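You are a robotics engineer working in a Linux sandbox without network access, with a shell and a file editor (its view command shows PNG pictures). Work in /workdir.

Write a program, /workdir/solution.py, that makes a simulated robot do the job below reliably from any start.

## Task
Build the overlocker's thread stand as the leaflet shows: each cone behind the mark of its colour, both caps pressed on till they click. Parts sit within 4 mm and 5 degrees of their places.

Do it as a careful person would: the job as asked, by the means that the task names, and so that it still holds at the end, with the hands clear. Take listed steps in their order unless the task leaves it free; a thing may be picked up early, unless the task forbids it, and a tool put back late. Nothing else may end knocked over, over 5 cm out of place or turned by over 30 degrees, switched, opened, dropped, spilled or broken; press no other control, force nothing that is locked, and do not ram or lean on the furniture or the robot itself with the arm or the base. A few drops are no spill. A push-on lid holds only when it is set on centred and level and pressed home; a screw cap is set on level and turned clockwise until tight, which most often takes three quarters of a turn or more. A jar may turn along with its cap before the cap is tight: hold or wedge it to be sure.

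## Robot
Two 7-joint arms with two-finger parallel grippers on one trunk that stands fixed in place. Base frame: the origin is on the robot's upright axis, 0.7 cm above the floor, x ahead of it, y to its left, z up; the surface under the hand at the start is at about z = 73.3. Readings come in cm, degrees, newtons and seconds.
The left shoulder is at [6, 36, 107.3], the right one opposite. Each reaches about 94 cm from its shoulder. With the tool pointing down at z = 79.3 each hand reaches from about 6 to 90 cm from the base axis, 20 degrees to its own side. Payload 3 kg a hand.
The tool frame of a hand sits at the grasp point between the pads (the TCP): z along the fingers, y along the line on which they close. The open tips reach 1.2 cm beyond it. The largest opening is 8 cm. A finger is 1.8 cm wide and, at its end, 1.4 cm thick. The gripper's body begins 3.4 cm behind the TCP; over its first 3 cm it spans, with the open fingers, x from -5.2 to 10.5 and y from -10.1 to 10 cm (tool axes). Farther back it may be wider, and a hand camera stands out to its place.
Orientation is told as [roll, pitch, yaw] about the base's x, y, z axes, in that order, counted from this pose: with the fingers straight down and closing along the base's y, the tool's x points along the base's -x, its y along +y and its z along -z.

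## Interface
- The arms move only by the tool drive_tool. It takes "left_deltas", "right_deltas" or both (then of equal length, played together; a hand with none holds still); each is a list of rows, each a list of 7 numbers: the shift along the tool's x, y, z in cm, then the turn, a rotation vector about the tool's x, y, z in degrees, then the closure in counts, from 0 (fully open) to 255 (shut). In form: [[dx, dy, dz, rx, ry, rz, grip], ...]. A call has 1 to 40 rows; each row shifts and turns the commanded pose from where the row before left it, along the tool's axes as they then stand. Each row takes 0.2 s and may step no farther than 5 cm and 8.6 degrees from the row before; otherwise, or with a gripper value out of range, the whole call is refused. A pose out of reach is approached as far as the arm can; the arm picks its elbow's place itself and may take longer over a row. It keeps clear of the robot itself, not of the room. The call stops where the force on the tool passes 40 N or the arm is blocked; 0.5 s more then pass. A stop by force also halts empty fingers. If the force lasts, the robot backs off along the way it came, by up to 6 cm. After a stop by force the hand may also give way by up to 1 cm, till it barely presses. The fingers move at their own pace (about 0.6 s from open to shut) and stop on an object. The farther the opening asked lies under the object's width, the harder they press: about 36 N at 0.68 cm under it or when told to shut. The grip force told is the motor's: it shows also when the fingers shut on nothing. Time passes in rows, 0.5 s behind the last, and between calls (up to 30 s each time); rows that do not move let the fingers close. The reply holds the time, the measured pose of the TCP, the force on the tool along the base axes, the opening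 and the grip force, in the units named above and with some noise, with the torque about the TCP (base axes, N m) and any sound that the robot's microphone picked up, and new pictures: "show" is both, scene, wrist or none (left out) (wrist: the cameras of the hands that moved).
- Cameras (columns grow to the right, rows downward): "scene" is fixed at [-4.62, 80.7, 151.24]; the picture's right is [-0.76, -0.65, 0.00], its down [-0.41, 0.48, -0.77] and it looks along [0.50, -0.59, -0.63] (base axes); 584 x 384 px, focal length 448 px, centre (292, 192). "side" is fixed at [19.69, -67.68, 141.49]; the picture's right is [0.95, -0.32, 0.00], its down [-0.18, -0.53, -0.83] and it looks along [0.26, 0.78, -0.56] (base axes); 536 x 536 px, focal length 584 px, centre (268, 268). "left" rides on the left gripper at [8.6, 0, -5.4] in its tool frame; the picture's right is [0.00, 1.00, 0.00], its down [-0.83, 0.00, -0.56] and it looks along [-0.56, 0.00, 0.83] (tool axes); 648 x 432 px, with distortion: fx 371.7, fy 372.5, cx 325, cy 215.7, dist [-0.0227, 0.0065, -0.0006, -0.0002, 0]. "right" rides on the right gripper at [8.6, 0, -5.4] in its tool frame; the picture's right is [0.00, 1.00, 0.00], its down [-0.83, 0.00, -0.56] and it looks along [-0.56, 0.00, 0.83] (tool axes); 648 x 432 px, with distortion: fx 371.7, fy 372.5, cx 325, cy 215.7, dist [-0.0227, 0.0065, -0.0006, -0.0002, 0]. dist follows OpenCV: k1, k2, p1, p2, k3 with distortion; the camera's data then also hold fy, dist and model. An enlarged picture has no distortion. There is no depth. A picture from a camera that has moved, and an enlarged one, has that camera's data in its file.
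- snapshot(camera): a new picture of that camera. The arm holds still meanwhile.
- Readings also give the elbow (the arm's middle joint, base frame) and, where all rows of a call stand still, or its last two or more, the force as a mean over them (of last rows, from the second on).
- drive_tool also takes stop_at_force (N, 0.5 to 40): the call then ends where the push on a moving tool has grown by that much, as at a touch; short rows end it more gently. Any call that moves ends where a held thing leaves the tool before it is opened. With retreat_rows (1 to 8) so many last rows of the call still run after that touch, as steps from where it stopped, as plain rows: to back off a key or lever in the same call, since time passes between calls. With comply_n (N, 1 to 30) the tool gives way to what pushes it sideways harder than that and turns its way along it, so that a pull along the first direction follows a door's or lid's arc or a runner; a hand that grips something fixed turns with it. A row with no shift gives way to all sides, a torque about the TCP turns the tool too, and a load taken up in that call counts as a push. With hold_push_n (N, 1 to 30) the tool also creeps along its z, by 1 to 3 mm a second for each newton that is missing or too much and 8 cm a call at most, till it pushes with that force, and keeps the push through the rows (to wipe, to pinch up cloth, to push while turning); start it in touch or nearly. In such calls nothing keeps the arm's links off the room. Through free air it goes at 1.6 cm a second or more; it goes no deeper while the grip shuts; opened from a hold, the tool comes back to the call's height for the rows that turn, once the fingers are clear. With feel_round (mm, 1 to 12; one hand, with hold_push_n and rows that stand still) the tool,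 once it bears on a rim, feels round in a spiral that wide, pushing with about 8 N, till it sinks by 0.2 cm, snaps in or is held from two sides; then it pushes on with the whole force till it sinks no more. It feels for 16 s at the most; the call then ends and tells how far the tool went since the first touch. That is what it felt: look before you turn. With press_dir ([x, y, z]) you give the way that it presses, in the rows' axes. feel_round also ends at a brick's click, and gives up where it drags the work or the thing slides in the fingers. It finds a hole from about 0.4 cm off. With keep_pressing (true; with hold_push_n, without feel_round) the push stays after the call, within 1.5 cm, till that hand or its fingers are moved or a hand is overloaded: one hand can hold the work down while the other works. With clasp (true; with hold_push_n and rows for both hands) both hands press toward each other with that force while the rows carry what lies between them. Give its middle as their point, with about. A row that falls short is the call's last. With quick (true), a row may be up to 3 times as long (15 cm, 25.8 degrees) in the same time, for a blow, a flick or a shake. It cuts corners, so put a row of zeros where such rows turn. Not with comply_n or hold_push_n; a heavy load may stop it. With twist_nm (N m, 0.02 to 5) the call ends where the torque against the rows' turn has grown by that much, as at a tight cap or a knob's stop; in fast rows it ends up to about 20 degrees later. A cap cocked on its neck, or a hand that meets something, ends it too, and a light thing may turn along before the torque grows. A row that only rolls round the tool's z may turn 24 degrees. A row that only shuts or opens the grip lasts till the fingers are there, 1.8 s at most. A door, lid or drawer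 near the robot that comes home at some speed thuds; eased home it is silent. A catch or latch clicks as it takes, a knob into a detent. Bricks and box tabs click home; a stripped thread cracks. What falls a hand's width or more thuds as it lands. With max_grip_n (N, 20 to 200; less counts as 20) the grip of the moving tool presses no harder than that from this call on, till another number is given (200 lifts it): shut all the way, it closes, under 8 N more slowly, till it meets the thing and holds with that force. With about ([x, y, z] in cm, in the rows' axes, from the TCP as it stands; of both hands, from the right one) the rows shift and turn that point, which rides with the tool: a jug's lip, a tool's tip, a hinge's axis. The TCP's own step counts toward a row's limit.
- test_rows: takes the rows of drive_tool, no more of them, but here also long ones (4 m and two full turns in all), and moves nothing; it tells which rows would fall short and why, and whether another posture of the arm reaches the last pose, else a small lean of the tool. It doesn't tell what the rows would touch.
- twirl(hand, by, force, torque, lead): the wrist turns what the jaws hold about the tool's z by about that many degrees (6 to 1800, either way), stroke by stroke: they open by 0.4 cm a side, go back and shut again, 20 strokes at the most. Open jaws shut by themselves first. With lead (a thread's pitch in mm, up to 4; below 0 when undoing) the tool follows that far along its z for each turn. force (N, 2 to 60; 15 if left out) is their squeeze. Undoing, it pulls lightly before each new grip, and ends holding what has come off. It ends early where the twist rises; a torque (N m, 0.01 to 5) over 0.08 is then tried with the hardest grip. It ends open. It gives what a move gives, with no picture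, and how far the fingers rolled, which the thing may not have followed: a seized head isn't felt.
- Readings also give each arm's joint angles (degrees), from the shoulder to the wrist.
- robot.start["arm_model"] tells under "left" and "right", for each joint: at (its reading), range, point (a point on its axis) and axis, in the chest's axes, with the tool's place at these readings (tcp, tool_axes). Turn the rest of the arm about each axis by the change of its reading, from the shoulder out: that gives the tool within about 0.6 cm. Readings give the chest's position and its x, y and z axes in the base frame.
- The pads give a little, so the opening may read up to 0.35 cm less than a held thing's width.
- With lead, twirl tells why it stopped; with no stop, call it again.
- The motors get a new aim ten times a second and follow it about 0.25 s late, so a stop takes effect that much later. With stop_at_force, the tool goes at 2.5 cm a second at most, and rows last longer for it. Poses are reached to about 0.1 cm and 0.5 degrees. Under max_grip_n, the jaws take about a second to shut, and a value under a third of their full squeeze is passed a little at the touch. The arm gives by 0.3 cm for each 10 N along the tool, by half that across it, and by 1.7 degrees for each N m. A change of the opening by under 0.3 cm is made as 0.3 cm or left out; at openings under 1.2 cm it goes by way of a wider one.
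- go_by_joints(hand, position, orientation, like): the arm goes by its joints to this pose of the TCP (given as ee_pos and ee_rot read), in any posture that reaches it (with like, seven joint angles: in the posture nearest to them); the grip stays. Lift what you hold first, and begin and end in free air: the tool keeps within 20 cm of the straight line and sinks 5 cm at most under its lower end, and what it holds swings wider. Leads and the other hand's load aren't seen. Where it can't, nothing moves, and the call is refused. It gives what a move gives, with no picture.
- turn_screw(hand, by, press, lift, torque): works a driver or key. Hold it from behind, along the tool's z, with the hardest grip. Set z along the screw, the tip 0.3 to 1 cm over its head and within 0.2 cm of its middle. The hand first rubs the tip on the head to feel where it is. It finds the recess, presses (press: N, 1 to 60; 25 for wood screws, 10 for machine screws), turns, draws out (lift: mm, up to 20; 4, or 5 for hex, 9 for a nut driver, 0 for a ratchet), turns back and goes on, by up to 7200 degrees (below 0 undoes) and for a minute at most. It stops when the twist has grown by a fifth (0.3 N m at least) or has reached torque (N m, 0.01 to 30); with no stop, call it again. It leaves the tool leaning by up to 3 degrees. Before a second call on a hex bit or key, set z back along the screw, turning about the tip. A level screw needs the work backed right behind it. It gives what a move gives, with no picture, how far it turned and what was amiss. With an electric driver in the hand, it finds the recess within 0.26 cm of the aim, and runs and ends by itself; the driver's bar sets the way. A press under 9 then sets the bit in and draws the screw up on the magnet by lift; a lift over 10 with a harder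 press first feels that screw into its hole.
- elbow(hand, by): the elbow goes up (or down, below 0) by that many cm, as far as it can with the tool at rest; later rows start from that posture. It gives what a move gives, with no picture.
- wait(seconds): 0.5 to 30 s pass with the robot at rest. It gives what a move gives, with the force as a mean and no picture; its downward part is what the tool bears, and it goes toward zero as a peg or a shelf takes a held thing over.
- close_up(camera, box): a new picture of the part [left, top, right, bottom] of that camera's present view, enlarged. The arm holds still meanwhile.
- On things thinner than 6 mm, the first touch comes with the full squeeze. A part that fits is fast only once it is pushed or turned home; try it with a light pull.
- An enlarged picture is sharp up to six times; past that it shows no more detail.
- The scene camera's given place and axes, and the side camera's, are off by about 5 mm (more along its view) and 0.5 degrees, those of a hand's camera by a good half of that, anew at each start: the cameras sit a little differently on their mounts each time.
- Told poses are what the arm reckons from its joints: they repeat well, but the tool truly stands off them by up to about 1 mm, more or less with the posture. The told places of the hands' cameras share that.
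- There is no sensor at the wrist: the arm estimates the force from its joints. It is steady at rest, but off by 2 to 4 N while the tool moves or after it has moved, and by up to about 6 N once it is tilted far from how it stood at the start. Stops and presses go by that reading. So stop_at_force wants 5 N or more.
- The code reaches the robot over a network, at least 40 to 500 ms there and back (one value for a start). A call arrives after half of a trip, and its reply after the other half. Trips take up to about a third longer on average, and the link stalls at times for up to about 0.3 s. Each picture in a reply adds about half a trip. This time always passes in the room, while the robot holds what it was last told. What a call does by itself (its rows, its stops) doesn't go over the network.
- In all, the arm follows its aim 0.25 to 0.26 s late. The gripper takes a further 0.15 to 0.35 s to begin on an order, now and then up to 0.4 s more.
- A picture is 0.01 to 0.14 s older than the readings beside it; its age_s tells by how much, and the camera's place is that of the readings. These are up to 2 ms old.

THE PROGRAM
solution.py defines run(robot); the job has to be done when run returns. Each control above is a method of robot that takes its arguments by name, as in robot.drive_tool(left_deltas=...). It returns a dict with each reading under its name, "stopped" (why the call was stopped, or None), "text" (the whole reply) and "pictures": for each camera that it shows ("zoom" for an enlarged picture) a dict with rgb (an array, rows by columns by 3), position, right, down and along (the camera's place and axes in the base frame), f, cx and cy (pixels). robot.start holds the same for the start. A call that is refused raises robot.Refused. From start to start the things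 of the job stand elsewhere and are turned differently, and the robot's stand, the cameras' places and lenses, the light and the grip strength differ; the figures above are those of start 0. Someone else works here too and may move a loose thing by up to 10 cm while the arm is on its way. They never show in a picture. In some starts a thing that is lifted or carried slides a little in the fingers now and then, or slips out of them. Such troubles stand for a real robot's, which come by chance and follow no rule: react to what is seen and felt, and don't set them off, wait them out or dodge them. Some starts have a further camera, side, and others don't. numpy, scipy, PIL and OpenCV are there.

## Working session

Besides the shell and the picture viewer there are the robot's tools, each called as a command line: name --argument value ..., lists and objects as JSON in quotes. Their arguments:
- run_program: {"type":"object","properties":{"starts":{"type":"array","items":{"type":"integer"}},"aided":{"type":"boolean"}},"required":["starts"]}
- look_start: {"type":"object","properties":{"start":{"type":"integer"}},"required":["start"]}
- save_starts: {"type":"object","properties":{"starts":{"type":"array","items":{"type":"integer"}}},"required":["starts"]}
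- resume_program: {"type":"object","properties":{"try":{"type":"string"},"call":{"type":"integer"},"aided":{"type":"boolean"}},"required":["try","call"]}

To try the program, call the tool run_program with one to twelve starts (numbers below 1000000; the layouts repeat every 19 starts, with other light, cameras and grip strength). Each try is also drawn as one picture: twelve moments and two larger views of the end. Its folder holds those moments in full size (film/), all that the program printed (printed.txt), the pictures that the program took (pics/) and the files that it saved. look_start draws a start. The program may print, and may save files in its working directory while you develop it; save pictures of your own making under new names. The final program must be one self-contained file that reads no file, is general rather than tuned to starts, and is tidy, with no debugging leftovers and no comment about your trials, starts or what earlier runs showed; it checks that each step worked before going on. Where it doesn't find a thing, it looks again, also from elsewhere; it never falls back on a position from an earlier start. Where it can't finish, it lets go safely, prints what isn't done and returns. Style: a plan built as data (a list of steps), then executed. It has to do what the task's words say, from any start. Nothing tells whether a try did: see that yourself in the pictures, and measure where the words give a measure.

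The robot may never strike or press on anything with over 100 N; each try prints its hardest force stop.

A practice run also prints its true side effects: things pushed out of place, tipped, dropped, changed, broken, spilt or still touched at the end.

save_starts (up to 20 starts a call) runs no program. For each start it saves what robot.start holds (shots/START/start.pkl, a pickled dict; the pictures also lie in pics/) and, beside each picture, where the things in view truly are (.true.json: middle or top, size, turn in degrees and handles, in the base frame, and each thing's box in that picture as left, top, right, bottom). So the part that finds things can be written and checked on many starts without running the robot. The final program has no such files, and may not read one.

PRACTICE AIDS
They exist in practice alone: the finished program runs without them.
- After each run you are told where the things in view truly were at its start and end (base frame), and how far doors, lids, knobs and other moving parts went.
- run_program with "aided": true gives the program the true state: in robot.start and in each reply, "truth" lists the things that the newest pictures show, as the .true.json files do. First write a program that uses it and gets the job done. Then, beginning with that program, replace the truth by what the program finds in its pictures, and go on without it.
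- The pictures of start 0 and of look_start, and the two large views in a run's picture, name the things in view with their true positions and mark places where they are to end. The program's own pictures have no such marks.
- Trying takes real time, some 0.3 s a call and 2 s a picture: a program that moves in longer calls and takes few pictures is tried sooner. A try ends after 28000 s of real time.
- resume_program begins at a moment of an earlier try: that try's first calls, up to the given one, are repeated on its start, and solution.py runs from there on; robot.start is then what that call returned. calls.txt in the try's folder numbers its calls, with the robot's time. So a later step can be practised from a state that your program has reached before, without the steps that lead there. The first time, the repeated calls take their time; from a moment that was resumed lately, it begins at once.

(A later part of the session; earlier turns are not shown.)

run_program --starts '[9,10,11,12,13]'

```text
start 9: the program ran to its end; ended at 683 s after 191 calls; force stops 0; side effects: none; picture: runs/014_start9/film.png
truly, at the start (base frame, cm): cone dish middle [58.8, -16.9, 75.0], turned 70.0 degrees; cone adapter middle [56.0, -5.3, 76.0], turned 119.0 degrees; overlock cone middle [49.2, 56.0, 79.7], turned -62.0 degrees; cone dish middle [43.0, -21.3, 75.0], turned 126.0 degrees; cone adapter middle [43.5, 6.7, 76.0], turned 77.0 degrees; overlock cone middle [36.1, 36.8, 79.7], turned -118.0 degrees; cone dish middle [79.6, -8.0, 75.0], turned 41.0 degrees; cone adapter middle [49.8, -7.0, 76.0], turned -154.0 degrees; overlock cone middle [40.1, 52.6, 79.7], turned 82.0 degrees; cone dish middle [69.4, 4.7, 75.0], turned -67.0 degrees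; cone adapter middle [65.1, -26.6, 76.0], turned -89.0 degrees; overlock cone middle [48.5, 42.3, 79.7], turned -72.0 degrees; stand mast middle [70.0, -7.1, 84.1], turned -75.0 degrees; stand mast middle [71.6, -13.2, 84.1], turned -75.0 degrees; thread guide rail middle [62.6, 40.3, 76.1], turned -74.0 degrees; mast cap middle [44.3, 34.4, 75.4], turned -14.0 degrees
truly, at the end (base frame, cm): cone dish middle [56.1, 21.9, 76.4], turned 115.0 degrees; cone adapter middle [56.0, -5.3, 76.0], turned 119.0 degrees; overlock cone middle [49.2, 56.0, 79.7], turned -62.0 degrees; cone dish middle [58.0, 14.6, 76.4], turned -158.0 degrees; cone adapter middle [43.5, 6.7, 76.0], turned 77.0 degrees; overlock cone middle [36.1, 36.8, 79.7], turned -118.0 degrees; cone dish middle [79.6, -8.0, 75.0], turned 41.0 degrees; cone adapter middle [49.8, -7.0, 76.0], turned -154.0 degrees; overlock cone middle [40.1, 52.6, 79.7], turned 82.0 degrees; cone dish middle [54.0, 29.3, 76.4], turned -68.0 degrees; cone adapter middle [65.1, -26.6, 76.0], turned -89.0 degrees; overlock cone middle [48.5, 42.3, 79.7], turned -72.0 degrees; stand mast middle [70.0, -7.1, 84.1], turned -75.0 degrees; stand mast middle [71.6, -13.2, 84.1], turned -75.0 degrees; thread guide rail middle [62.6, 40.3, 76.1], turned -74.0 degrees; mast cap middle [44.3, 34.4, 75.4], turned -14.0 degrees
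dish on pin 4: no hand gets at the dish
dish on pin 4: no hand gets at the dish
dish on pin 4: no hand gets at the dish
dish on pin 4: no hand gets at the dish
dish on pin 4: no hand gets at the dish
dish on pin 4: no hand gets at the dish
dish on pin 4: no hand gets at the dish
dish on pin 4: no hand gets at the dish
dish on pin 4: no hand gets at the dish
dish on pin 4: no hand gets at the dish
dish on pin 4: no hand gets at the dish
dish on pin 4: no hand gets at the dish
dish on pin 4: no hand gets at the dish
dish on pin 4: no hand gets at the dish
Not done: dish on pin 4, adapter on pin 1, adapter on pin 2, adapter on pin 3, adapter on pin 4, yellow cone, green cone, red cone, blue cone, left mast, right mast, guide rail, left cap, right cap

start 10: the program ran to its end; ended at 828 s after 259 calls; force stops 0; side effects: none; picture: runs/014_start10/film.png
truly, at the start (base frame, cm): cone dish middle [52.8, -7.6, 75.2], turned 40.0 degrees; cone adapter middle [42.4, 12.1, 76.2], turned -57.0 degrees; overlock cone middle [62.5, 51.4, 79.9], turned -61.0 degrees; cone dish middle [56.4, -22.9, 75.2], turned -160.0 degrees; cone adapter middle [44.0, 0.5, 76.2], turned 81.0 degrees; overlock cone middle [51.6, 32.7, 79.9], turned -84.0 degrees; cone dish middle [64.6, -14.8, 75.2], turned -105.0 degrees; cone adapter middle [89.0, -11.7, 76.2], turned 26.0 degrees; overlock cone middle [54.1, 42.2, 79.9], turned -84.0 degrees; cone dish middle [65.8, -25.3, 75.2], turned 154.0 degrees; cone adapter middle [53.5, 4.0, 76.2], turned 170.0 degrees; overlock cone middle [67.5, 38.7, 79.9], turned -67.0 degrees; stand mast middle [71.9, -16.7, 84.3], turned -89.0 degrees; stand mast middle [72.0, -23.1, 84.3], turned -89.0 degrees; thread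 guide rail middle [74.1, 29.4, 76.3], turned -88.0 degrees; mast cap middle [53.7, 12.5, 75.6], turned 123.0 degrees
truly, at the end (base frame, cm): cone dish middle [65.0, 22.3, 76.6], turned 86.0 degrees; cone adapter middle [65.0, 22.3, 78.0], turned -26.0 degrees; overlock cone middle [62.5, 51.4, 79.9], turned -61.0 degrees; cone dish middle [65.3, 7.1, 76.6], turned 127.0 degrees; cone adapter middle [65.3, 7.1, 78.0], turned -8.0 degrees; overlock cone middle [51.6, 32.7, 79.9], turned -84.0 degrees; cone dish middle [65.2, 14.7, 76.6], turned -58.0 degrees; cone adapter middle [89.0, -11.7, 76.2], turned 26.0 degrees; overlock cone middle [54.1, 42.2, 79.9], turned -84.0 degrees; cone dish middle [65.5, -0.5, 76.6], turned 126.0 degrees; cone adapter middle [65.2, 14.8, 78.0], turned 168.0 degrees; overlock cone middle [67.5, 38.7, 79.9], turned -67.0 degrees; stand mast middle [71.9, -16.7, 84.3], turned -89.0 degrees; stand mast middle [72.0, -23.1, 84.3], turned -89.0 degrees; thread guide rail middle [74.1, 29.4, 76.3], turned -88.0 degrees; mast cap middle [53.7, 12.5, 75.6], turned 123.0 degrees
adapter on pin 2: the adapter isn't where it was
adapter on pin 4: no hand gets at the adapter
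adapter on pin 4: no hand gets at the adapter
adapter on pin 4: no hand gets at the adapter
adapter on pin 4: no hand gets at the adapter
adapter on pin 4: no hand gets at the adapter
adapter on pin 4: no hand gets at the adapter
adapter on pin 4: no hand gets at the adapter
adapter on pin 4: no hand gets at the adapter
adapter on pin 4: no hand gets at the adapter
adapter on pin 4: no hand gets at the adapter
adapter on pin 4: no hand gets at the adapter
adapter on pin 4: no hand gets at the adapter
adapter on pin 4: no hand gets at the adapter
adapter on pin 4: no hand gets at the adapter
Not done: adapter on pin 4, yellow cone, green cone, red cone, blue cone, left mast, right mast, guide rail, left cap, right cap

start 11: the program ran to its end; ended at 682 s after 170 calls; force stops 0; side effects: none; picture: runs/014_start11/film.png
truly, at the start (base frame, cm): cone dish middle [47.4, 15.5, 74.2], turned 158.0 degrees; cone adapter middle [40.7, 28.0, 75.2], turned -60.0 degrees; overlock cone middle [55.0, 55.8, 78.8], turned -106.0 degrees; cone dish middle [57.1, -11.9, 74.2], turned 165.0 degrees; cone adapter middle [74.6, 6.4, 75.2], turned 32.0 degrees; overlock cone middle [37.9, 36.2, 78.8], turned -56.0 degrees; cone dish middle [68.9, -17.6, 74.2], turned -5.0 degrees; cone adapter middle [76.4, -28.2, 75.2], turned 69.0 degrees; overlock cone middle [43.3, 56.9, 78.8], turned -105.0 degrees; cone dish middle [87.1, -13.5, 74.2], turned -151.0 degrees; cone adapter middle [40.0, 21.7, 75.2], turned 160.0 degrees; overlock cone middle [56.9, 46.0, 78.8], turned 50.0 degrees; stand mast middle [75.1, -6.3, 83.3], turned -76.0 degrees; stand mast middle [76.6, -12.5, 83.3], turned -76.0 degrees; thread guide rail middle [67.3, 41.0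, 75.3], turned -76.0 degrees; mast cap middle [47.8, 31.9, 74.6], turned -58.0 degrees
truly, at the end (base frame, cm): cone dish middle [60.0, 30.4, 75.6], turned -159.0 degrees; cone adapter middle [40.7, 28.0, 75.2], turned -60.0 degrees; overlock cone middle [55.0, 55.8, 78.8], turned -106.0 degrees; cone dish middle [61.9, 23.0, 75.6], turned -138.0 degrees; cone adapter middle [74.6, 6.4, 75.2], turned 32.0 degrees; overlock cone middle [37.9, 36.2, 78.8], turned -56.0 degrees; cone dish middle [63.7, 15.6, 75.6], turned -6.0 degrees; cone adapter middle [76.4, -28.2, 75.2], turned 69.0 degrees; overlock cone middle [43.3, 56.9, 78.8], turned -105.0 degrees; cone dish middle [87.1, -13.5, 74.2], turned -151.0 degrees; cone adapter middle [40.0, 21.7, 75.2], turned 160.0 degrees; overlock cone middle [56.9, 46.0, 78.8], turned 50.0 degrees; stand mast middle [75.1, -6.3, 83.3], turned -76.0 degrees; stand mast middle [76.6, -12.5, 83.3], turned -76.0 degrees; thread guide rail middle [67.3, 41.0, 75.3], turned -76.0 degrees; mast cap middle [47.8, 31.9, 74.6], turned -58.0 degrees
dish on pin 4: no hand gets at the dish
dish on pin 4: no hand gets at the dish
dish on pin 4: no hand gets at the dish
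dish on pin 4: no hand gets at the dish
dish on pin 4: no hand gets at the dish
dish on pin 4: no hand gets at the dish
dish on pin 4: no hand gets at the dish
dish on pin 4: no hand gets at the dish
dish on pin 4: no hand gets at the dish
dish on pin 4: no hand gets at the dish
dish on pin 4: no hand gets at the dish
dish on pin 4: no hand gets at the dish
dish on pin 4: no hand gets at the dish
dish on pin 4: no hand gets at the dish
Not done: dish on pin 4, adapter on pin 1, adapter on pin 2, adapter on pin 3, adapter on pin 4, yellow cone, green cone, red cone, blue cone, left mast, right mast, guide rail, left cap, right cap

start 12: the program ran to its end; ended at 860 s after 358 calls; force stops 0; side effects: none; picture: runs/014_start12/film.png
truly, at the start (base frame, cm): cone dish middle [70.6, -3.1, 74.8], turned 59.0 degrees; cone adapter middle [51.4, 4.4, 75.8], turned -115.0 degrees; overlock cone middle [75.5, 50.3, 79.5], turned -108.0 degrees; cone dish middle [38.3, -16.6, 74.8], turned -17.0 degrees; cone adapter middle [55.5, 11.1, 75.8], turned -140.0 degrees; overlock cone middle [56.5, 40.6, 79.5], turned -78.0 degrees; cone dish middle [80.2, -18.4, 74.8], turned -4.0 degrees; cone adapter middle [49.4, -4.6, 75.8], turned -123.0 degrees; overlock cone middle [57.0, 54.7, 79.5], turned -88.0 degrees; cone dish middle [57.7, -28.6, 74.8], turned 77.0 degrees; cone adapter middle [46.9, 27.7, 75.8], turned -101.0 degrees; overlock cone middle [66.6, 41.1, 79.5], turned -95.0 degrees; stand mast middle [65.9, -13.9, 83.9], turned -102.0 degrees; stand mast middle [64.5, -20.2, 83.9], turned -102.0 degrees; thread guide rail middle [79.6, 32.0, 75.9], turned -102.0 degrees; mast cap middle [58.2, 27.8, 75.2], turned -16.0 degrees
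truly, at the end (base frame, cm): cone dish middle [68.5, 25.6, 76.2], turned 32.0 degrees; cone adapter middle [65.2, 10.8, 77.6], turned -97.0 degrees; overlock cone middle [68.4, 25.7, 81.3], turned -135.0 degrees; cone dish middle [65.2, 10.8, 76.2], turned 24.0 degrees; cone adapter middle [66.8, 18.2, 77.6], turned -123.0 degrees; overlock cone middle [66.9, 18.2, 81.3], turned -135.0 degrees; cone dish middle [66.7, 18.2, 76.2], turned -81.0 degrees; cone adapter middle [63.5, 3.4, 77.6], turned 179.0 degrees; overlock cone middle [65.2, 10.7, 81.3], turned -85.0 degrees; cone dish middle [63.5, 3.3, 76.2], turned 50.0 degrees; cone adapter middle [68.4, 25.6, 77.6], turned -99.0 degrees; overlock cone middle [63.6, 3.3, 81.3], turned -63.0 degrees; stand mast middle [69.6, 31.3, 84.9], turned -60.0 degrees; stand mast middle [62.3, -2.3, 84.9], turned -134.0 degrees; thread guide rail middle [66.0, 14.5, 92.6], turned -102.0 degrees; mast cap middle [69.6, 31.3, 94.2], turned -14.0 degrees

start 13: the program ran to its end; ended at 759 s after 365 calls; force stops 0; side effects: none; picture: runs/014_start13/film.png
truly, at the start (base frame, cm): cone dish middle [38.7, 14.1, 74.8], turned -162.0 degrees; cone adapter middle [60.0, 2.7, 75.8], turned -81.0 degrees; overlock cone middle [41.0, 61.1, 79.5], turned 135.0 degrees; cone dish middle [43.0, -0.7, 74.8], turned -15.0 degrees; cone adapter middle [28.7, 32.6, 75.8], turned 147.0 degrees; overlock cone middle [30.6, 42.0, 79.5], turned -85.0 degrees; cone dish middle [82.5, -11.3, 74.8], turned 4.0 degrees; cone adapter middle [45.5, -8.3, 75.8], turned -1.0 degrees; overlock cone middle [27.7, 56.1, 79.5], turned 67.0 degrees; cone dish middle [56.7, -19.1, 74.8], turned 32.0 degrees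; cone adapter middle [60.6, 20.6, 75.8], turned 57.0 degrees; overlock cone middle [45.8, 48.3, 79.5], turned 89.0 degrees; stand mast middle [62.4, -4.1, 83.9], turned -78.0 degrees; stand mast middle [63.8, -10.3, 83.9], turned -78.0 degrees; thread guide rail middle [55.9, 43.4, 75.9], turned -78.0 degrees; mast cap middle [36.8, 40.4, 75.2], turned 101.0 degrees
truly, at the end (base frame, cm): cone dish middle [48.5, 33.0, 76.2], turned -121.0 degrees; cone adapter middle [51.6, 18.1, 77.6], turned -39.0 degrees; overlock cone middle [48.5, 33.0, 81.3], turned 102.0 degrees; cone dish middle [50.0, 25.6, 76.2], turned 23.0 degrees; cone adapter middle [48.5, 33.1, 77.6], turned -145.0 degrees; overlock cone middle [50.0, 25.5, 81.3], turned -118.0 degrees; cone dish middle [53.1, 10.7, 76.2], turned -58.0 degrees; cone adapter middle [53.2, 10.7, 77.6], turned 56.0 degrees; overlock cone middle [51.7, 18.1, 81.3], turned 4.0 degrees; cone dish middle [51.6, 18.1, 76.2], turned 29.0 degrees; cone adapter middle [50.1, 25.6, 77.6], turned 104.0 degrees; overlock cone middle [53.2, 10.7, 81.3], turned 116.0 degrees; stand mast middle [47.2, 38.7, 84.9], turned -32.0 degrees; stand mast middle [54.3, 5.0, 84.9], turned -32.0 degrees; thread guide rail middle [50.8, 21.9, 92.6], turned 102.0 degrees; mast cap middle [47.2, 38.6, 94.2], turned 113.0 degrees
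```

```bash
cd /workdir && ls && wc -l src/*
```

```text
an1.py
arm0.py
base.py
build.py
cal0.py
cal1.pkl
cal1.py
cands.pkl
col.py
cov.py
e1.py
e2.py
e3.py
e4.py
e5.py
ed.py
leaf.py
lib.py
lint.py
lst.py
meas.py
mont.py
off.py
old
pd.py
pics
qf.py
qs.py
rep.py
runs
shots
solution.py
src
src_dev
start0
t1.py
t10.py
t11.py
t12.py
t13.py
t14.py
t15.py
t16.py
t17.py
t18.py
t19.py
t2.py
t20.py
t21.py
t22.py
t23.py
t24.py
t25.py
t26.py
t27.py
t28.py
t29.py
t3.py
t30.py
t31.py
t32.py
t4.py
t5.py
t6.py
t7.py
t8.py
t9.py
v
   19 src/0_head.py
   94 src/1_geometry.py
  263 src/2_pictures.py
  116 src/3_things.py
  252 src/4_finding.py
  274 src/5_arm.py
  198 src/6_room.py
   35 src/7_plan.py
  647 src/8_job.py
 1898 total
```

```bash
cd /workdir && cat src/5_arm.py src/6_room.py
```

```text
# ---------------------------------------------------------------- the arms

FULL_OPENING = 8.0
CAMERA = Pose([8.6, 0, -5.4], np.array([[0, 1, 0], [-0.8267, 0, -0.5626], [-0.5626, 0, 0.8267]]).T)
# Boxes in the tool's frame, each as its lowest and its highest corner.
HAND_BOXES = np.array([((-2.2, -10.3, -7.0), (2.2, 10.3, -3.4)), ((-2.9, -10.3, -12.5), (2.9, 10.3, -7.0)),
                       ((-5.2, -2.5, -8.4), (-2.2, 2.5, -4.5)), ((7.2, -1.4, -8.3), (10.9, 1.4, -4.7)),
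                       ((2.2, -0.6, -10.0), (8.5, 0.6, -7.0)), ((-3.0, -9.3, -15.0), (3.0, 9.3, -11.0))])
PARKED_JOINTS = [-27, -27, -25, 136, -12, 70, -20]
FINGER_STEPS = [(0.3, 1.2, 1.6), (-0.7, 0.3, 1.95), (-1.6, -0.7, 2.3), (-3.4, -1.6, 2.65)]


class Trouble(Exception):
    """Something didn't go as it should; the step can be tried afresh."""


class Missing(Trouble):
    """A part is nowhere on the table."""


class Lost(Trouble):
    """A part has to be looked for; its pose is the last that is known."""

    def __init__(self, message, part):
        super().__init__(message)
        self.part = part


def hand_boxes(opening):
    fingers = [np.sort(np.array([(-0.95, opening / 2, top), (0.95, opening / 2 + thick, end)]) * [1, sign, 1], 0)
               for top, end, thick in FINGER_STEPS for sign in (1, -1)]
    return np.r_[fingers, HAND_BOXES]


def box_corners(boxes):
    return np.concatenate([grid(*np.transpose(box)) for box in boxes])


BODY_CORNERS = box_corners(HAND_BOXES)


def tips_depth(R, opening):
    """How far the fingers reach below the TCP with the tool's axes R."""
    tips = grid((-0.75, 0.75), np.outer((-1, 1), (opening / 2, opening / 2 + 1.1)).ravel(), [1.2])
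    return -(tips @ R[2]).min()


def lean_and_yaw(R):
    lean = swing(-UP, R[:, 2])
    return turn_of(lean), Pose(R=lean.T @ R @ TOOL_DOWN).heading


def wrapped(angle, middle=0.0):
    return (angle - middle + 180) % 360 - 180 + middle


class Linkage:
    """The joints of one arm: tells which poses it reaches, and where its wrist and forearm then are."""

    def __init__(self, model, chest, sign):
        self.sign = sign
        self.at, self.limits = np.array(model["at"], float), np.array(model["range"], float)
        self.points, self.axes = chest(model["point"]), unit(np.array(model["axis"])) @ chest.R.T
        self.tool = chest * Pose(model["tcp"], Rotation.from_matrix(np.transpose(model["tool_axes"])).as_matrix())
        self.shoulder = self.points[0]

    def forward(self, joints):
        R, shift = np.tile(np.eye(3), (len(joints), 1, 1)), np.zeros((len(joints), 3))
        points, axes = [], []
        for point, axis, change in zip(self.points, self.axes, (joints - self.at).T):
            points.append(R @ point + shift)
            axes.append(R @ axis)
            R = R @ turn(axis * change[:, None])
            shift = points[-1] - R @ point
        return R @ self.tool.p + shift, R @ self.tool.R, np.stack(points, 1), np.stack(axes, 1)

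    def polar(self, pose):
        """The pose as bearing, distance and height from the shoulder, the wrist's twist and the lean."""
        x, y, _ = pose.p - self.shoulder
        bearing = np.degrees(np.arctan2(y, x))
        lean, yaw = lean_and_yaw(pose.R)
        return np.r_[bearing, np.hypot(x, y), pose.p[2], wrapped(yaw - bearing, -45 * self.sign),
                     turn([0, 0, -bearing]) @ lean]

    def from_polar(self, polar):
        bearing, distance, z, twist = polar[:4]
        tool = Pose([distance, 0, 0], turn(polar[4:]) @ tool_axes(0, 0, twist))
        return level([*self.shoulder[:2], z], bearing) * tool

    def sweep(self, start, end, step):
        """Poses from start to end, round the shoulder and within the wrist's range."""
        a, b = self.polar(start), self.polar(end)
        change = b - a
        way = norm([np.radians(change[0]) * max(a[1], b[1]), change[1], change[2]])
        n = int(max(way / step, (abs(change[0] + change[3]) + norm(change[4:])) / (1.8 * step))) + 1
        return [self.from_polar(polar) for polar in np.linspace(a, b, n + 1)[1:]]

    def solve(self, poses):
        """Joint angles for the poses, with the elbow up, and how strained each posture is."""
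        places, turns = np.array([pose.p for pose in poses]), np.array([pose.R for pose in poses])
        polars = np.array([self.polar(pose) for pose in poses])
        joints = np.tile([0.0, 15, 0, 115, 0, 50, 0], (len(poses), 1))
        joints[:, 0], joints[:, 6] = -self.sign * polars[:, 0], self.sign * polars[:, 3]
        for _ in range(25):
            p, R, points, axes = self.forward(joints)
            miss = np.c_[places - p, 0.5 * turn_of(turns @ R.transpose(0, 2, 1)), -0.05 * joints[:, 2]]
            slopes = np.concatenate([np.radians(np.cross(axes, p[:, None] - points)), 0.5 * axes,
                                     np.tile(0.05 * np.eye(7)[:, 2:3], (len(poses), 1, 1))], 2)
            stiffness = slopes @ slopes.transpose(0, 2, 1) + 0.002 * np.eye(7)
            step = np.linalg.solve(stiffness, slopes @ miss[..., None])[..., 0]
            step /= np.maximum(1, abs(step).max(1, keepdims=True) / 20)
            joints = np.clip(joints + step, self.limits[:, 0] + 3, self.limits[:, 1] - 3)
            joints[:, 3] = np.maximum(joints[:, 3], 36)
        room = np.minimum(joints - self.limits[:, 0], self.limits[:, 1] - joints).min(1)
        strain = (np.maximum(62 - joints[:, 3], 0) / 12) ** 2 + (np.maximum(14 - room, 0) / 7) ** 2 \
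            + (np.maximum(abs(joints[:, 4]) - 35, 0) / 30) ** 2 + (np.maximum(15 - joints[:, 5], 0) / 15) ** 2
        other_shoulder = norm((np.stack([p, points[:, 4]]) - self.shoulder * [1, -1, 1])[..., :2], axis=2).min(0)
        reached = (norm(miss[:, :6], axis=1) < 0.15) & (other_shoulder > 29) & (norm(points[:, 4, :2], axis=1) > 24)
        return joints, np.where(reached, strain, np.inf)

    def balls(self, joints):
        """The centres and radii of balls that cover the wrist and the forearm."""
        p, R, points, axes = self.forward(joints)
        wrist, aside, tool_z = points[:, 4], -self.sign * axes[:, 5], R[:, :, 2]
        back = axes[:, 4] * np.sign(((points[:, 3] - wrist) * axes[:, 4]).sum(1, keepdims=True))
        balls = [(p - 13 * tool_z, 4.7), (p - 17 * tool_z, 4.7), (p - 22 * tool_z, 4.8), (p - 26 * tool_z, 4.8),
                 (wrist - aside, 5.0), (wrist + 4 * aside, 5.0), (wrist + 8 * aside, 5.2),
                 (wrist + 9 * aside + 7 * back, 3.5), (wrist + 8 * aside + 13 * back, 3.5),
                 (wrist + 3 * aside + 19 * back, 5.5), (wrist + 24 * back, 6.0), (wrist + 32 * back, 6.0)]
        return np.stack([centre for centre, _ in balls], 1), np.array([radius for _, radius in balls])


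class Link:
    """Passes calls on to the robot and keeps its newest readings and what it has heard."""

    def __init__(self, robot):
        self.robot, self.readings = robot, robot.start
        self.sounds = ""

    def call(self, name, **arguments):
        try:
            reply = getattr(self.robot, name)(**arguments)
        except self.robot.Refused as refusal:
            raise Trouble(f"{name} was refused: {refusal}") from refusal
        if "left_ee_pos" in reply:
            self.readings = reply
        self.sounds += str(reply.get("heard") or "")
        return reply


class Arm:
    def __init__(self, link, side):
        start = link.readings
        self.link, self.side, self.sign = link, side, 1 if side == "left" else -1
        chest = Pose(start["chest position"], np.transpose(start["chest axes"]))
        self.linkage = Linkage(start["arm_model"][side], chest, self.sign)
        self.parking = self.linkage.from_polar([55 * self.sign, 42, chest.p[2] + 5, -30 * self.sign, 0, 0, 0])
        self.mount, self.tint = Pose(), None    # the camera's errors of place and of colour
        self.stand = None                       # the stand's pose as this arm reckons it
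        self.command = self.pose
        self.opening = FULL_OPENING
        self.held = None                        # a Part whose pose is given in the tool's frame

    def reading(self, name):
        return self.link.readings[f"{self.side}_{name}"]

    @property
    def pose(self):
        return Pose(self.reading("ee_pos"), tool_axes(*self.reading("ee_rot")))

    @property
    def width(self):
        return self.reading("gripper_width")

    @property
    def swivel(self):
        """How far the elbow has swung aside."""
        return self.reading("joint angles")[2]

    def rows_to(self, pose, step):
        """Rows that take the commanded pose there, rounded as the robot takes them."""
        closure = int(round(255 * (1 - self.opening / FULL_OPENING)))
        start = self.command
        way, twist = pose.p - start.p, turn_of(pose.R @ start.R.T)
        n = int(max(norm(way) / step, norm(twist) / 8.3)) + 1
        for k in range(1, n + 1):
            change = self.command.inverse() * Pose(start.p + way * k / n, turn(twist * k / n) @ start.R)
            shift, roll = np.round(change.p, 2), np.round(turn_of(change.R), 1)
            self.command = self.command * Pose(shift, turn(roll))
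            yield [*shift.tolist(), *roll.tolist(), closure]

    def drive(self, legs, **options):
        """Goes through the legs: each a pose and the longest shift of a row on the way there."""
        rows = [row for pose, step in legs for row in self.rows_to(pose, step)]
        try:
            for first in range(0, len(rows), 40):
                reply = self.link.call("drive_tool", **{f"{self.side}_deltas": rows[first:first + 40]}, **options)
                if reply["stopped"]:
                    break
        finally:
            lag = self.command.inverse() * self.pose
            self.command = Pose((self.pose if norm(lag.p) > 0.15 else self.command).p,
                                (self.pose if norm(turn_of(lag.R)) > 0.8 else self.command).R)
        if self.held:
            self.check_hold()
        return reply

    def move(self, legs):
        """A drive through free air."""
        stopped = self.drive(legs)["stopped"]
        if stopped:
            raise Trouble(f"the {self.side} arm was stopped: {stopped}")

    def settle(self, pose, within=0.05, step=1.0, point=(0, 0, 0)):
        """Goes to the pose, then shifts till that point of the tool's frame is in its place."""
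        if norm(turn_of(pose.R @ self.pose.R.T)) > 0.6:
            self.move([(pose, step)] * 3)
        for _ in range(3):
            miss = pose(point) - self.pose(point)
            if norm(miss) < within:
                break
            self.move([(self.command.shifted(miss), step)] * 3)
        if norm(pose(point) - self.pose(point)) > within + 0.25 or norm(turn_of(pose.R @ self.pose.R.T)) > 2:
            raise Trouble(f"the {self.side} arm doesn't get to its pose")

    def lower(self, stages, force, **options):
        """Goes straight down by stages, each a height and a row's length. True if it met something."""
        here, z = self.command, self.pose.p[2]
        legs = [(here.shifted(UP * (height - z)), step) for height, step in stages if height < z]
        return bool(legs and self.drive(legs, stop_at_force=force, **options)["stopped"])

    def rise(self, by, step=2.0):
        self.move([(self.command.shifted(UP * by), step)])

    def raise_elbow(self):
        """Brings the parked arm back into its usual posture."""
        with suppress(Trouble):
            self.link.call("go_by_joints", hand=self.side, position=list(self.reading("ee_pos")),
                           orientation=list(self.reading("ee_rot")), like=PARKED_JOINTS)
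        self.command = self.pose

    def set_opening(self, opening):
        self.opening = float(np.clip(opening, 0, FULL_OPENING))
        return self.drive([(self.command, 1.0)] * 2)

    def check_hold(self):
        held, self.held = self.held, None
        if self.reading("finger_force") < 8:
            self.set_opening(0)
        if self.width < 0.4 * held.kind.widths[0]:
            raise Lost(f"the {held.kind.name} has slipped out of the fingers", held.moved(self.pose))
        self.held = held

    def view_of(self, picture):
        view = View(picture, self.pose, self.mount)
        slack = 0.08 if self.mount.p.any() else 0.7
        for box in hand_boxes(self.width)[:2 * len(FINGER_STEPS)]:
            view.hide(self.pose(box_corners([box + [[-slack], [slack]]])))
        view.balance(self.tint)
        return view

    def look(self):
        return self.view_of(self.link.call("snapshot", camera=self.side)["pictures"][self.side])

    def look_closer(self, view, points):
        """An enlarged picture of these points, which lie in the present view."""
        pixels = np.clip(view.project(points), 0, view.size)
        middle = (pixels.min(0) + pixels.max(0)) / 2
        half = np.minimum(view.size * max(1 / 12, (np.ptp(pixels, axis=0) / view.size).max() / 2), view.size / 2)
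        middle = np.clip(middle, half, view.size - half)
        box = [int(round(edge)) for edge in np.r_[middle - half, middle + half]]
        return self.view_of(self.link.call("close_up", camera=self.side, box=box)["pictures"]["zoom"])


# ---------------------------------------------------------------- the room


def column(radius, bottom, top, centre=(0, 0)):
    """Points on the side and the top of an upright cylinder."""
    levels = [(radius, z) for z in np.linspace(bottom, top, int((top - bottom) / 0.8) + 2)]
    levels += [(r, top) for r in np.arange(radius - 0.8, 0, -0.8)]
    return np.concatenate([ring(r, z, int(9 * r) + 3, centre) for r, z in levels])


def slab(low, high, step=0.8):
    """Points on the top and round the foot of a box."""
    xs, ys = (np.linspace(a, b, int((b - a) / step) + 2) for a, b in zip(low[:2], high[:2]))
    return np.r_[grid(xs, ys, [high[2]]), grid(xs[[0, -1]], ys, [low[2]])]


def box_skin(size):
    return slab(np.multiply(size, [-0.5, -0.5, 0]), np.multiply(size, [0.5, 0.5, 1]))


SKINS = {kind: column(kind.radius, 0, kind.height) for kind in (DISH, ADAPTER, MAST, CAP)}
SKINS[CONE] = np.r_[column(2.7, 0, 4), column(2.5, 4, 7), column(2.3, 7, 9.7), column(1.1, 9.7, 10.5)]
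SKINS[RAIL] = box_skin(RAIL_SIZE)
STAND_SKIN = np.concatenate([slab((-5.6, -18.8, -PLATE_THICKNESS), (3.6, 18.8, 0))]
                            + [column(0.4, 0, PIN_HEIGHT, (0, y)) for y in PIN_Y]
                            + [column(1.2, 0, SOCKET_HEIGHT, (0, y)) for y in SOCKET_Y])
LEAFLET_SKIN = LEAFLET_LEAN(grid([0], span(LEAFLET_SIZE[0] / 2 + 0.5, 1.2), np.linspace(0, LEAFLET_SIZE[1], 25)))
LEAFLET_PROP = np.concatenate([grid(np.arange(0.47 * z, 23 - 0.37 * z, 1.5), (-19, 19), [z]) for z in range(0, 27, 2)])


def box_distance(points, boxes):
    """The least distance between the points and the boxes; below 0 if a point lies in one."""
    near = points[np.all((points > boxes[:, 0].min(0) - 4) & (points < boxes[:, 1].max(0) + 4), 1)]
    if not len(near):
        return 4.0
    gaps = np.maximum(boxes[:, :1] - near, near - boxes[:, 1:])
    return min(4.0, float((norm(np.maximum(gaps, 0), axis=2) + np.minimum(gaps.max(2), 0)).min()))


class Room:
    """What is known about the things on the table."""

    def __init__(self, stand, marks):
        self.stand, self.marks = stand, marks
        self.leaflet = self.block = None
        self.edges = np.array([[-40.0, -75.0], [50.0, 75.0]])     # of the table, in the stand's frame
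        self.clutter = np.zeros((0, 3))
        self.loose, self.mounted = [], {}

    @property
    def table_z(self):
        return self.stand.p[2] - PLATE_THICKNESS

    def on_table(self, place):
        local = self.stand.inverse()(place)[..., :2]
        inside = np.all((local > self.edges[0]) & (local < self.edges[1]), -1)
        if self.leaflet is None:
            return inside
        behind = self.leaflet.inverse()(place)
        return inside & ((behind[..., 0] < 0) | (abs(behind[..., 1]) > LEAFLET_SIZE[0] / 2))

    def on_plate(self, place):
        x, y, _ = self.stand.inverse()(place)
        return -5.6 < x < 3.6 and abs(y) < 18.8

    def on_bare_table(self, place):
        return self.on_table(place) and not self.on_plate(place)

    def floor_under(self, places):
        return self.stand.p[2] + 0.2 if any(map(self.on_plate, places)) else self.table_z

    def free_spots(self, near, shoulder, count=8):
        """Places on the table with room round them, near that place and within reach, and their costs."""
        low, high = self.edges + [[7], [-7]]
        spots = self.stand(grid(np.arange(low[0], 10, 2), np.arange(low[1], high[1], 2), [-PLATE_THICKNESS]))
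        room = cKDTree(self.points()[:, :2]).query(spots[:, :2])[0]
        costs = norm(spots - near, axis=1) / 8 + np.maximum(9 - room, 0) ** 2 / 4 \
            + np.maximum(norm((spots - shoulder)[:, :2], axis=1) - 65, 0) / 4
        chosen = []
        for i in np.argsort(costs):
            if len(chosen) < count and all(norm(spots[i] - spots[j]) > 6 for j in chosen):
                chosen.append(i)
        return spots[chosen], costs[chosen]

    def round_the_front(self, line):
        """The line of poses, bent so that it passes in front of the stand."""
        x, y, _ = self.stand.inverse()([pose.p for pose in line]).T
        limits = np.maximum(np.maximum(x[0] - abs(y - y[0]), x[-1] - abs(y - y[-1])), -12)
        return [pose.shifted(self.stand.R[:, 0] * by) for pose, by in zip(line, np.minimum(limits - x, 0))]

    def parts(self, kind, colour):
        return [part for part in self.loose if part.sort == (kind, colour)]

    def leaflet_solids(self):
        return [] if self.leaflet is None else [self.leaflet(LEAFLET_SKIN)]

    def known_parts(self):
        return self.loose + list(self.mounted.values())

    def part_solids(self, without=None):
        return [part.pose(SKINS[part.kind]) for part in self.known_parts() if part is not without]

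    def unexplained(self, view):
        """The picture without all that is known to be there."""
        marks = [rectangle([MARK_X, y, 0], [1.0, 0, 0], [0, 2.4, 0]) for y in PIN_Y]
        sockets = [column(1.3, 0, SOCKET_HEIGHT, (0, y)) for y in SOCKET_Y]
        block = [] if self.block is None else [self.block(box_skin(BLOCK_SIZE))]
        return view.without(self.leaflet_solids() + self.part_solids() + block + list(map(self.stand, marks + sockets)))

    def read_fixtures(self, views):
        """Finds the table's edges, the leaflet, the masts' block and things that aren't part of the job."""
        local = grid(np.arange(-40, 50), np.arange(-75, 75), [-PLATE_THICKNESS])
        green = colour_map(views, ["table"], self.stand(local))
        patches = cv2.morphologyEx((green > 0.4).reshape(90, 150).astype(np.uint8), cv2.MORPH_OPEN, np.ones((4, 4)))
        top = local[patches.ravel() > 0, :2]
        if len(top):
            self.edges = np.array([top.min(0) - 1, top.max(0)])
        self.leaflet = find_leaflet(views, self.stand, self.edges[1, 0]) or self.leaflet
        self.read_block(views, 0.0)

    def read_block(self, views, least_support):
        """Finds the block and returns the masts that stand in it."""
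        block, score = find_bar(views, BLOCK, BLOCK_SIZE, "wood", [self.table_z], self.on_table)
        if score < 0.3:
            return []
        feet = [block * Pose([0, y, BLOCK_FLOOR]) for y in BLOCK_HOLES_Y]
        masts = [Part(MAST, "steel", foot) for foot in feet if fit_resting(views, MAST, foot, 0.3)[1] >= least_support]
        self.block, self.loose = block, [part for part in self.loose if part.kind is not MAST or part.tilt > 10] + masts
        return masts

    def read_clutter(self, views):
        places = self.stand(grid(*(np.arange(a, b) for a, b in self.edges.T), [0]))
        share = colour_map(views, ["red", "blue", "yellow"], places)
        known = np.concatenate([self.stand(STAND_SKIN)] + [[part.centre] for part in self.loose])
        strange = [place for place in places[(share > 0.7) & self.on_table(places)]
                   if norm((known - place)[:, :2], axis=1).min() > 8]
        self.clutter = np.reshape(strange, (-1, 3)) + 3.5 * UP

    def read_parts(self, views, wanted):
        """Finds the rail and the round parts that stand upright; wanted tells how many of each."""
        views = [view.without(self.leaflet_solids()) for view in views]
        for (kind, colour), count in wanted.items():
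            if kind is RAIL:
                floors = [self.table_z, self.table_z + RAIL_REST_HEIGHT]
                pose, score = find_bar(views, kind.shape, RAIL_SIZE, colour, floors, self.on_table)
                self.loose += [Part(kind, colour, pose, score)] * (score > 0.4)
            elif kind is not MAST:
                self.loose += find_upright(views, kind, colour, self.table_z, self.on_bare_table)[:count]

    def read_newcomers(self, view):
        """Notes round parts that this picture shows where none was; each replaces the nearest that is gone."""
        rest, noted = self.unexplained(view), False
        for kind, colour in dict.fromkeys(part.sort for part in self.loose if part.kind not in (MAST, RAIL)):
            for new in find_upright([rest], kind, colour, self.table_z, self.on_bare_table):
                gone = [part for part in self.parts(kind, colour) if norm(part.centre - new.centre) < 13
                        and min(colour_share(view, kind, colour, part.pose)) < 0.25]
                if gone:
                    self.loose.remove(min(gone, key=lambda part: norm(part.centre - new.centre)))
                    self.loose.append(new)
                    noted = True
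        return noted

    def worst_neighbour(self, part):
        """The loose round part that is most in the way of a hand that goes for this one, in a list."""
        near = [other for other in self.loose if other is not part and other.kind not in (MAST, RAIL)
                and norm(other.centre - part.centre) < 7 + other.kind.height]
        return sorted(near, key=lambda other: norm(other.centre - part.centre) - other.kind.height)[:1]

    def points(self, without=None):
        """Points on everything that the arms have to keep clear of."""
        clouds = [self.stand(STAND_SKIN), self.clutter] + self.part_solids(without)
        if self.leaflet is not None:
            clouds += [self.leaflet(LEAFLET_SKIN), self.leaflet(LEAFLET_PROP)]
        if self.block is not None:
            clouds.append(self.block(box_skin(BLOCK_SIZE)))
        return np.concatenate(clouds)

    def clearance(self, arm, poses, joints, opening, points, held=None):
        """The least distance from the arm, and from what it holds, to the room at these poses."""
        boxes, least = hand_boxes(opening), 4.0
        centres, radii = arm.linkage.balls(joints)
        to_stand = self.stand.inverse()
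        for pose, balls in zip(poses, centres):
            body = pose(BODY_CORNERS)
            high = points[points[:, 2] > (balls[:, 2] - radii).min() - 4]
            least = min(least, box_distance(pose.inverse()(points), boxes),
                        (norm(high[:, None] - balls, axis=2) - radii).min(initial=9) - 0.5,
                        body[:, 2].min() - self.table_z, (balls[:, 2] - radii).min() - self.table_z - 0.5,
                        self.edges[1, 0] - max(to_stand(body)[:, 0].max(), (to_stand(balls)[:, 0] + radii).max()))
            if held:
                skin = SKINS[held.kind]
                least = min(least, box_distance((pose * held.pose).inverse()(points),
                                                np.array([[skin.min(0) - UP * held.kind.slack, skin.max(0)]])))
            if least < 0:
                break
        return least
```

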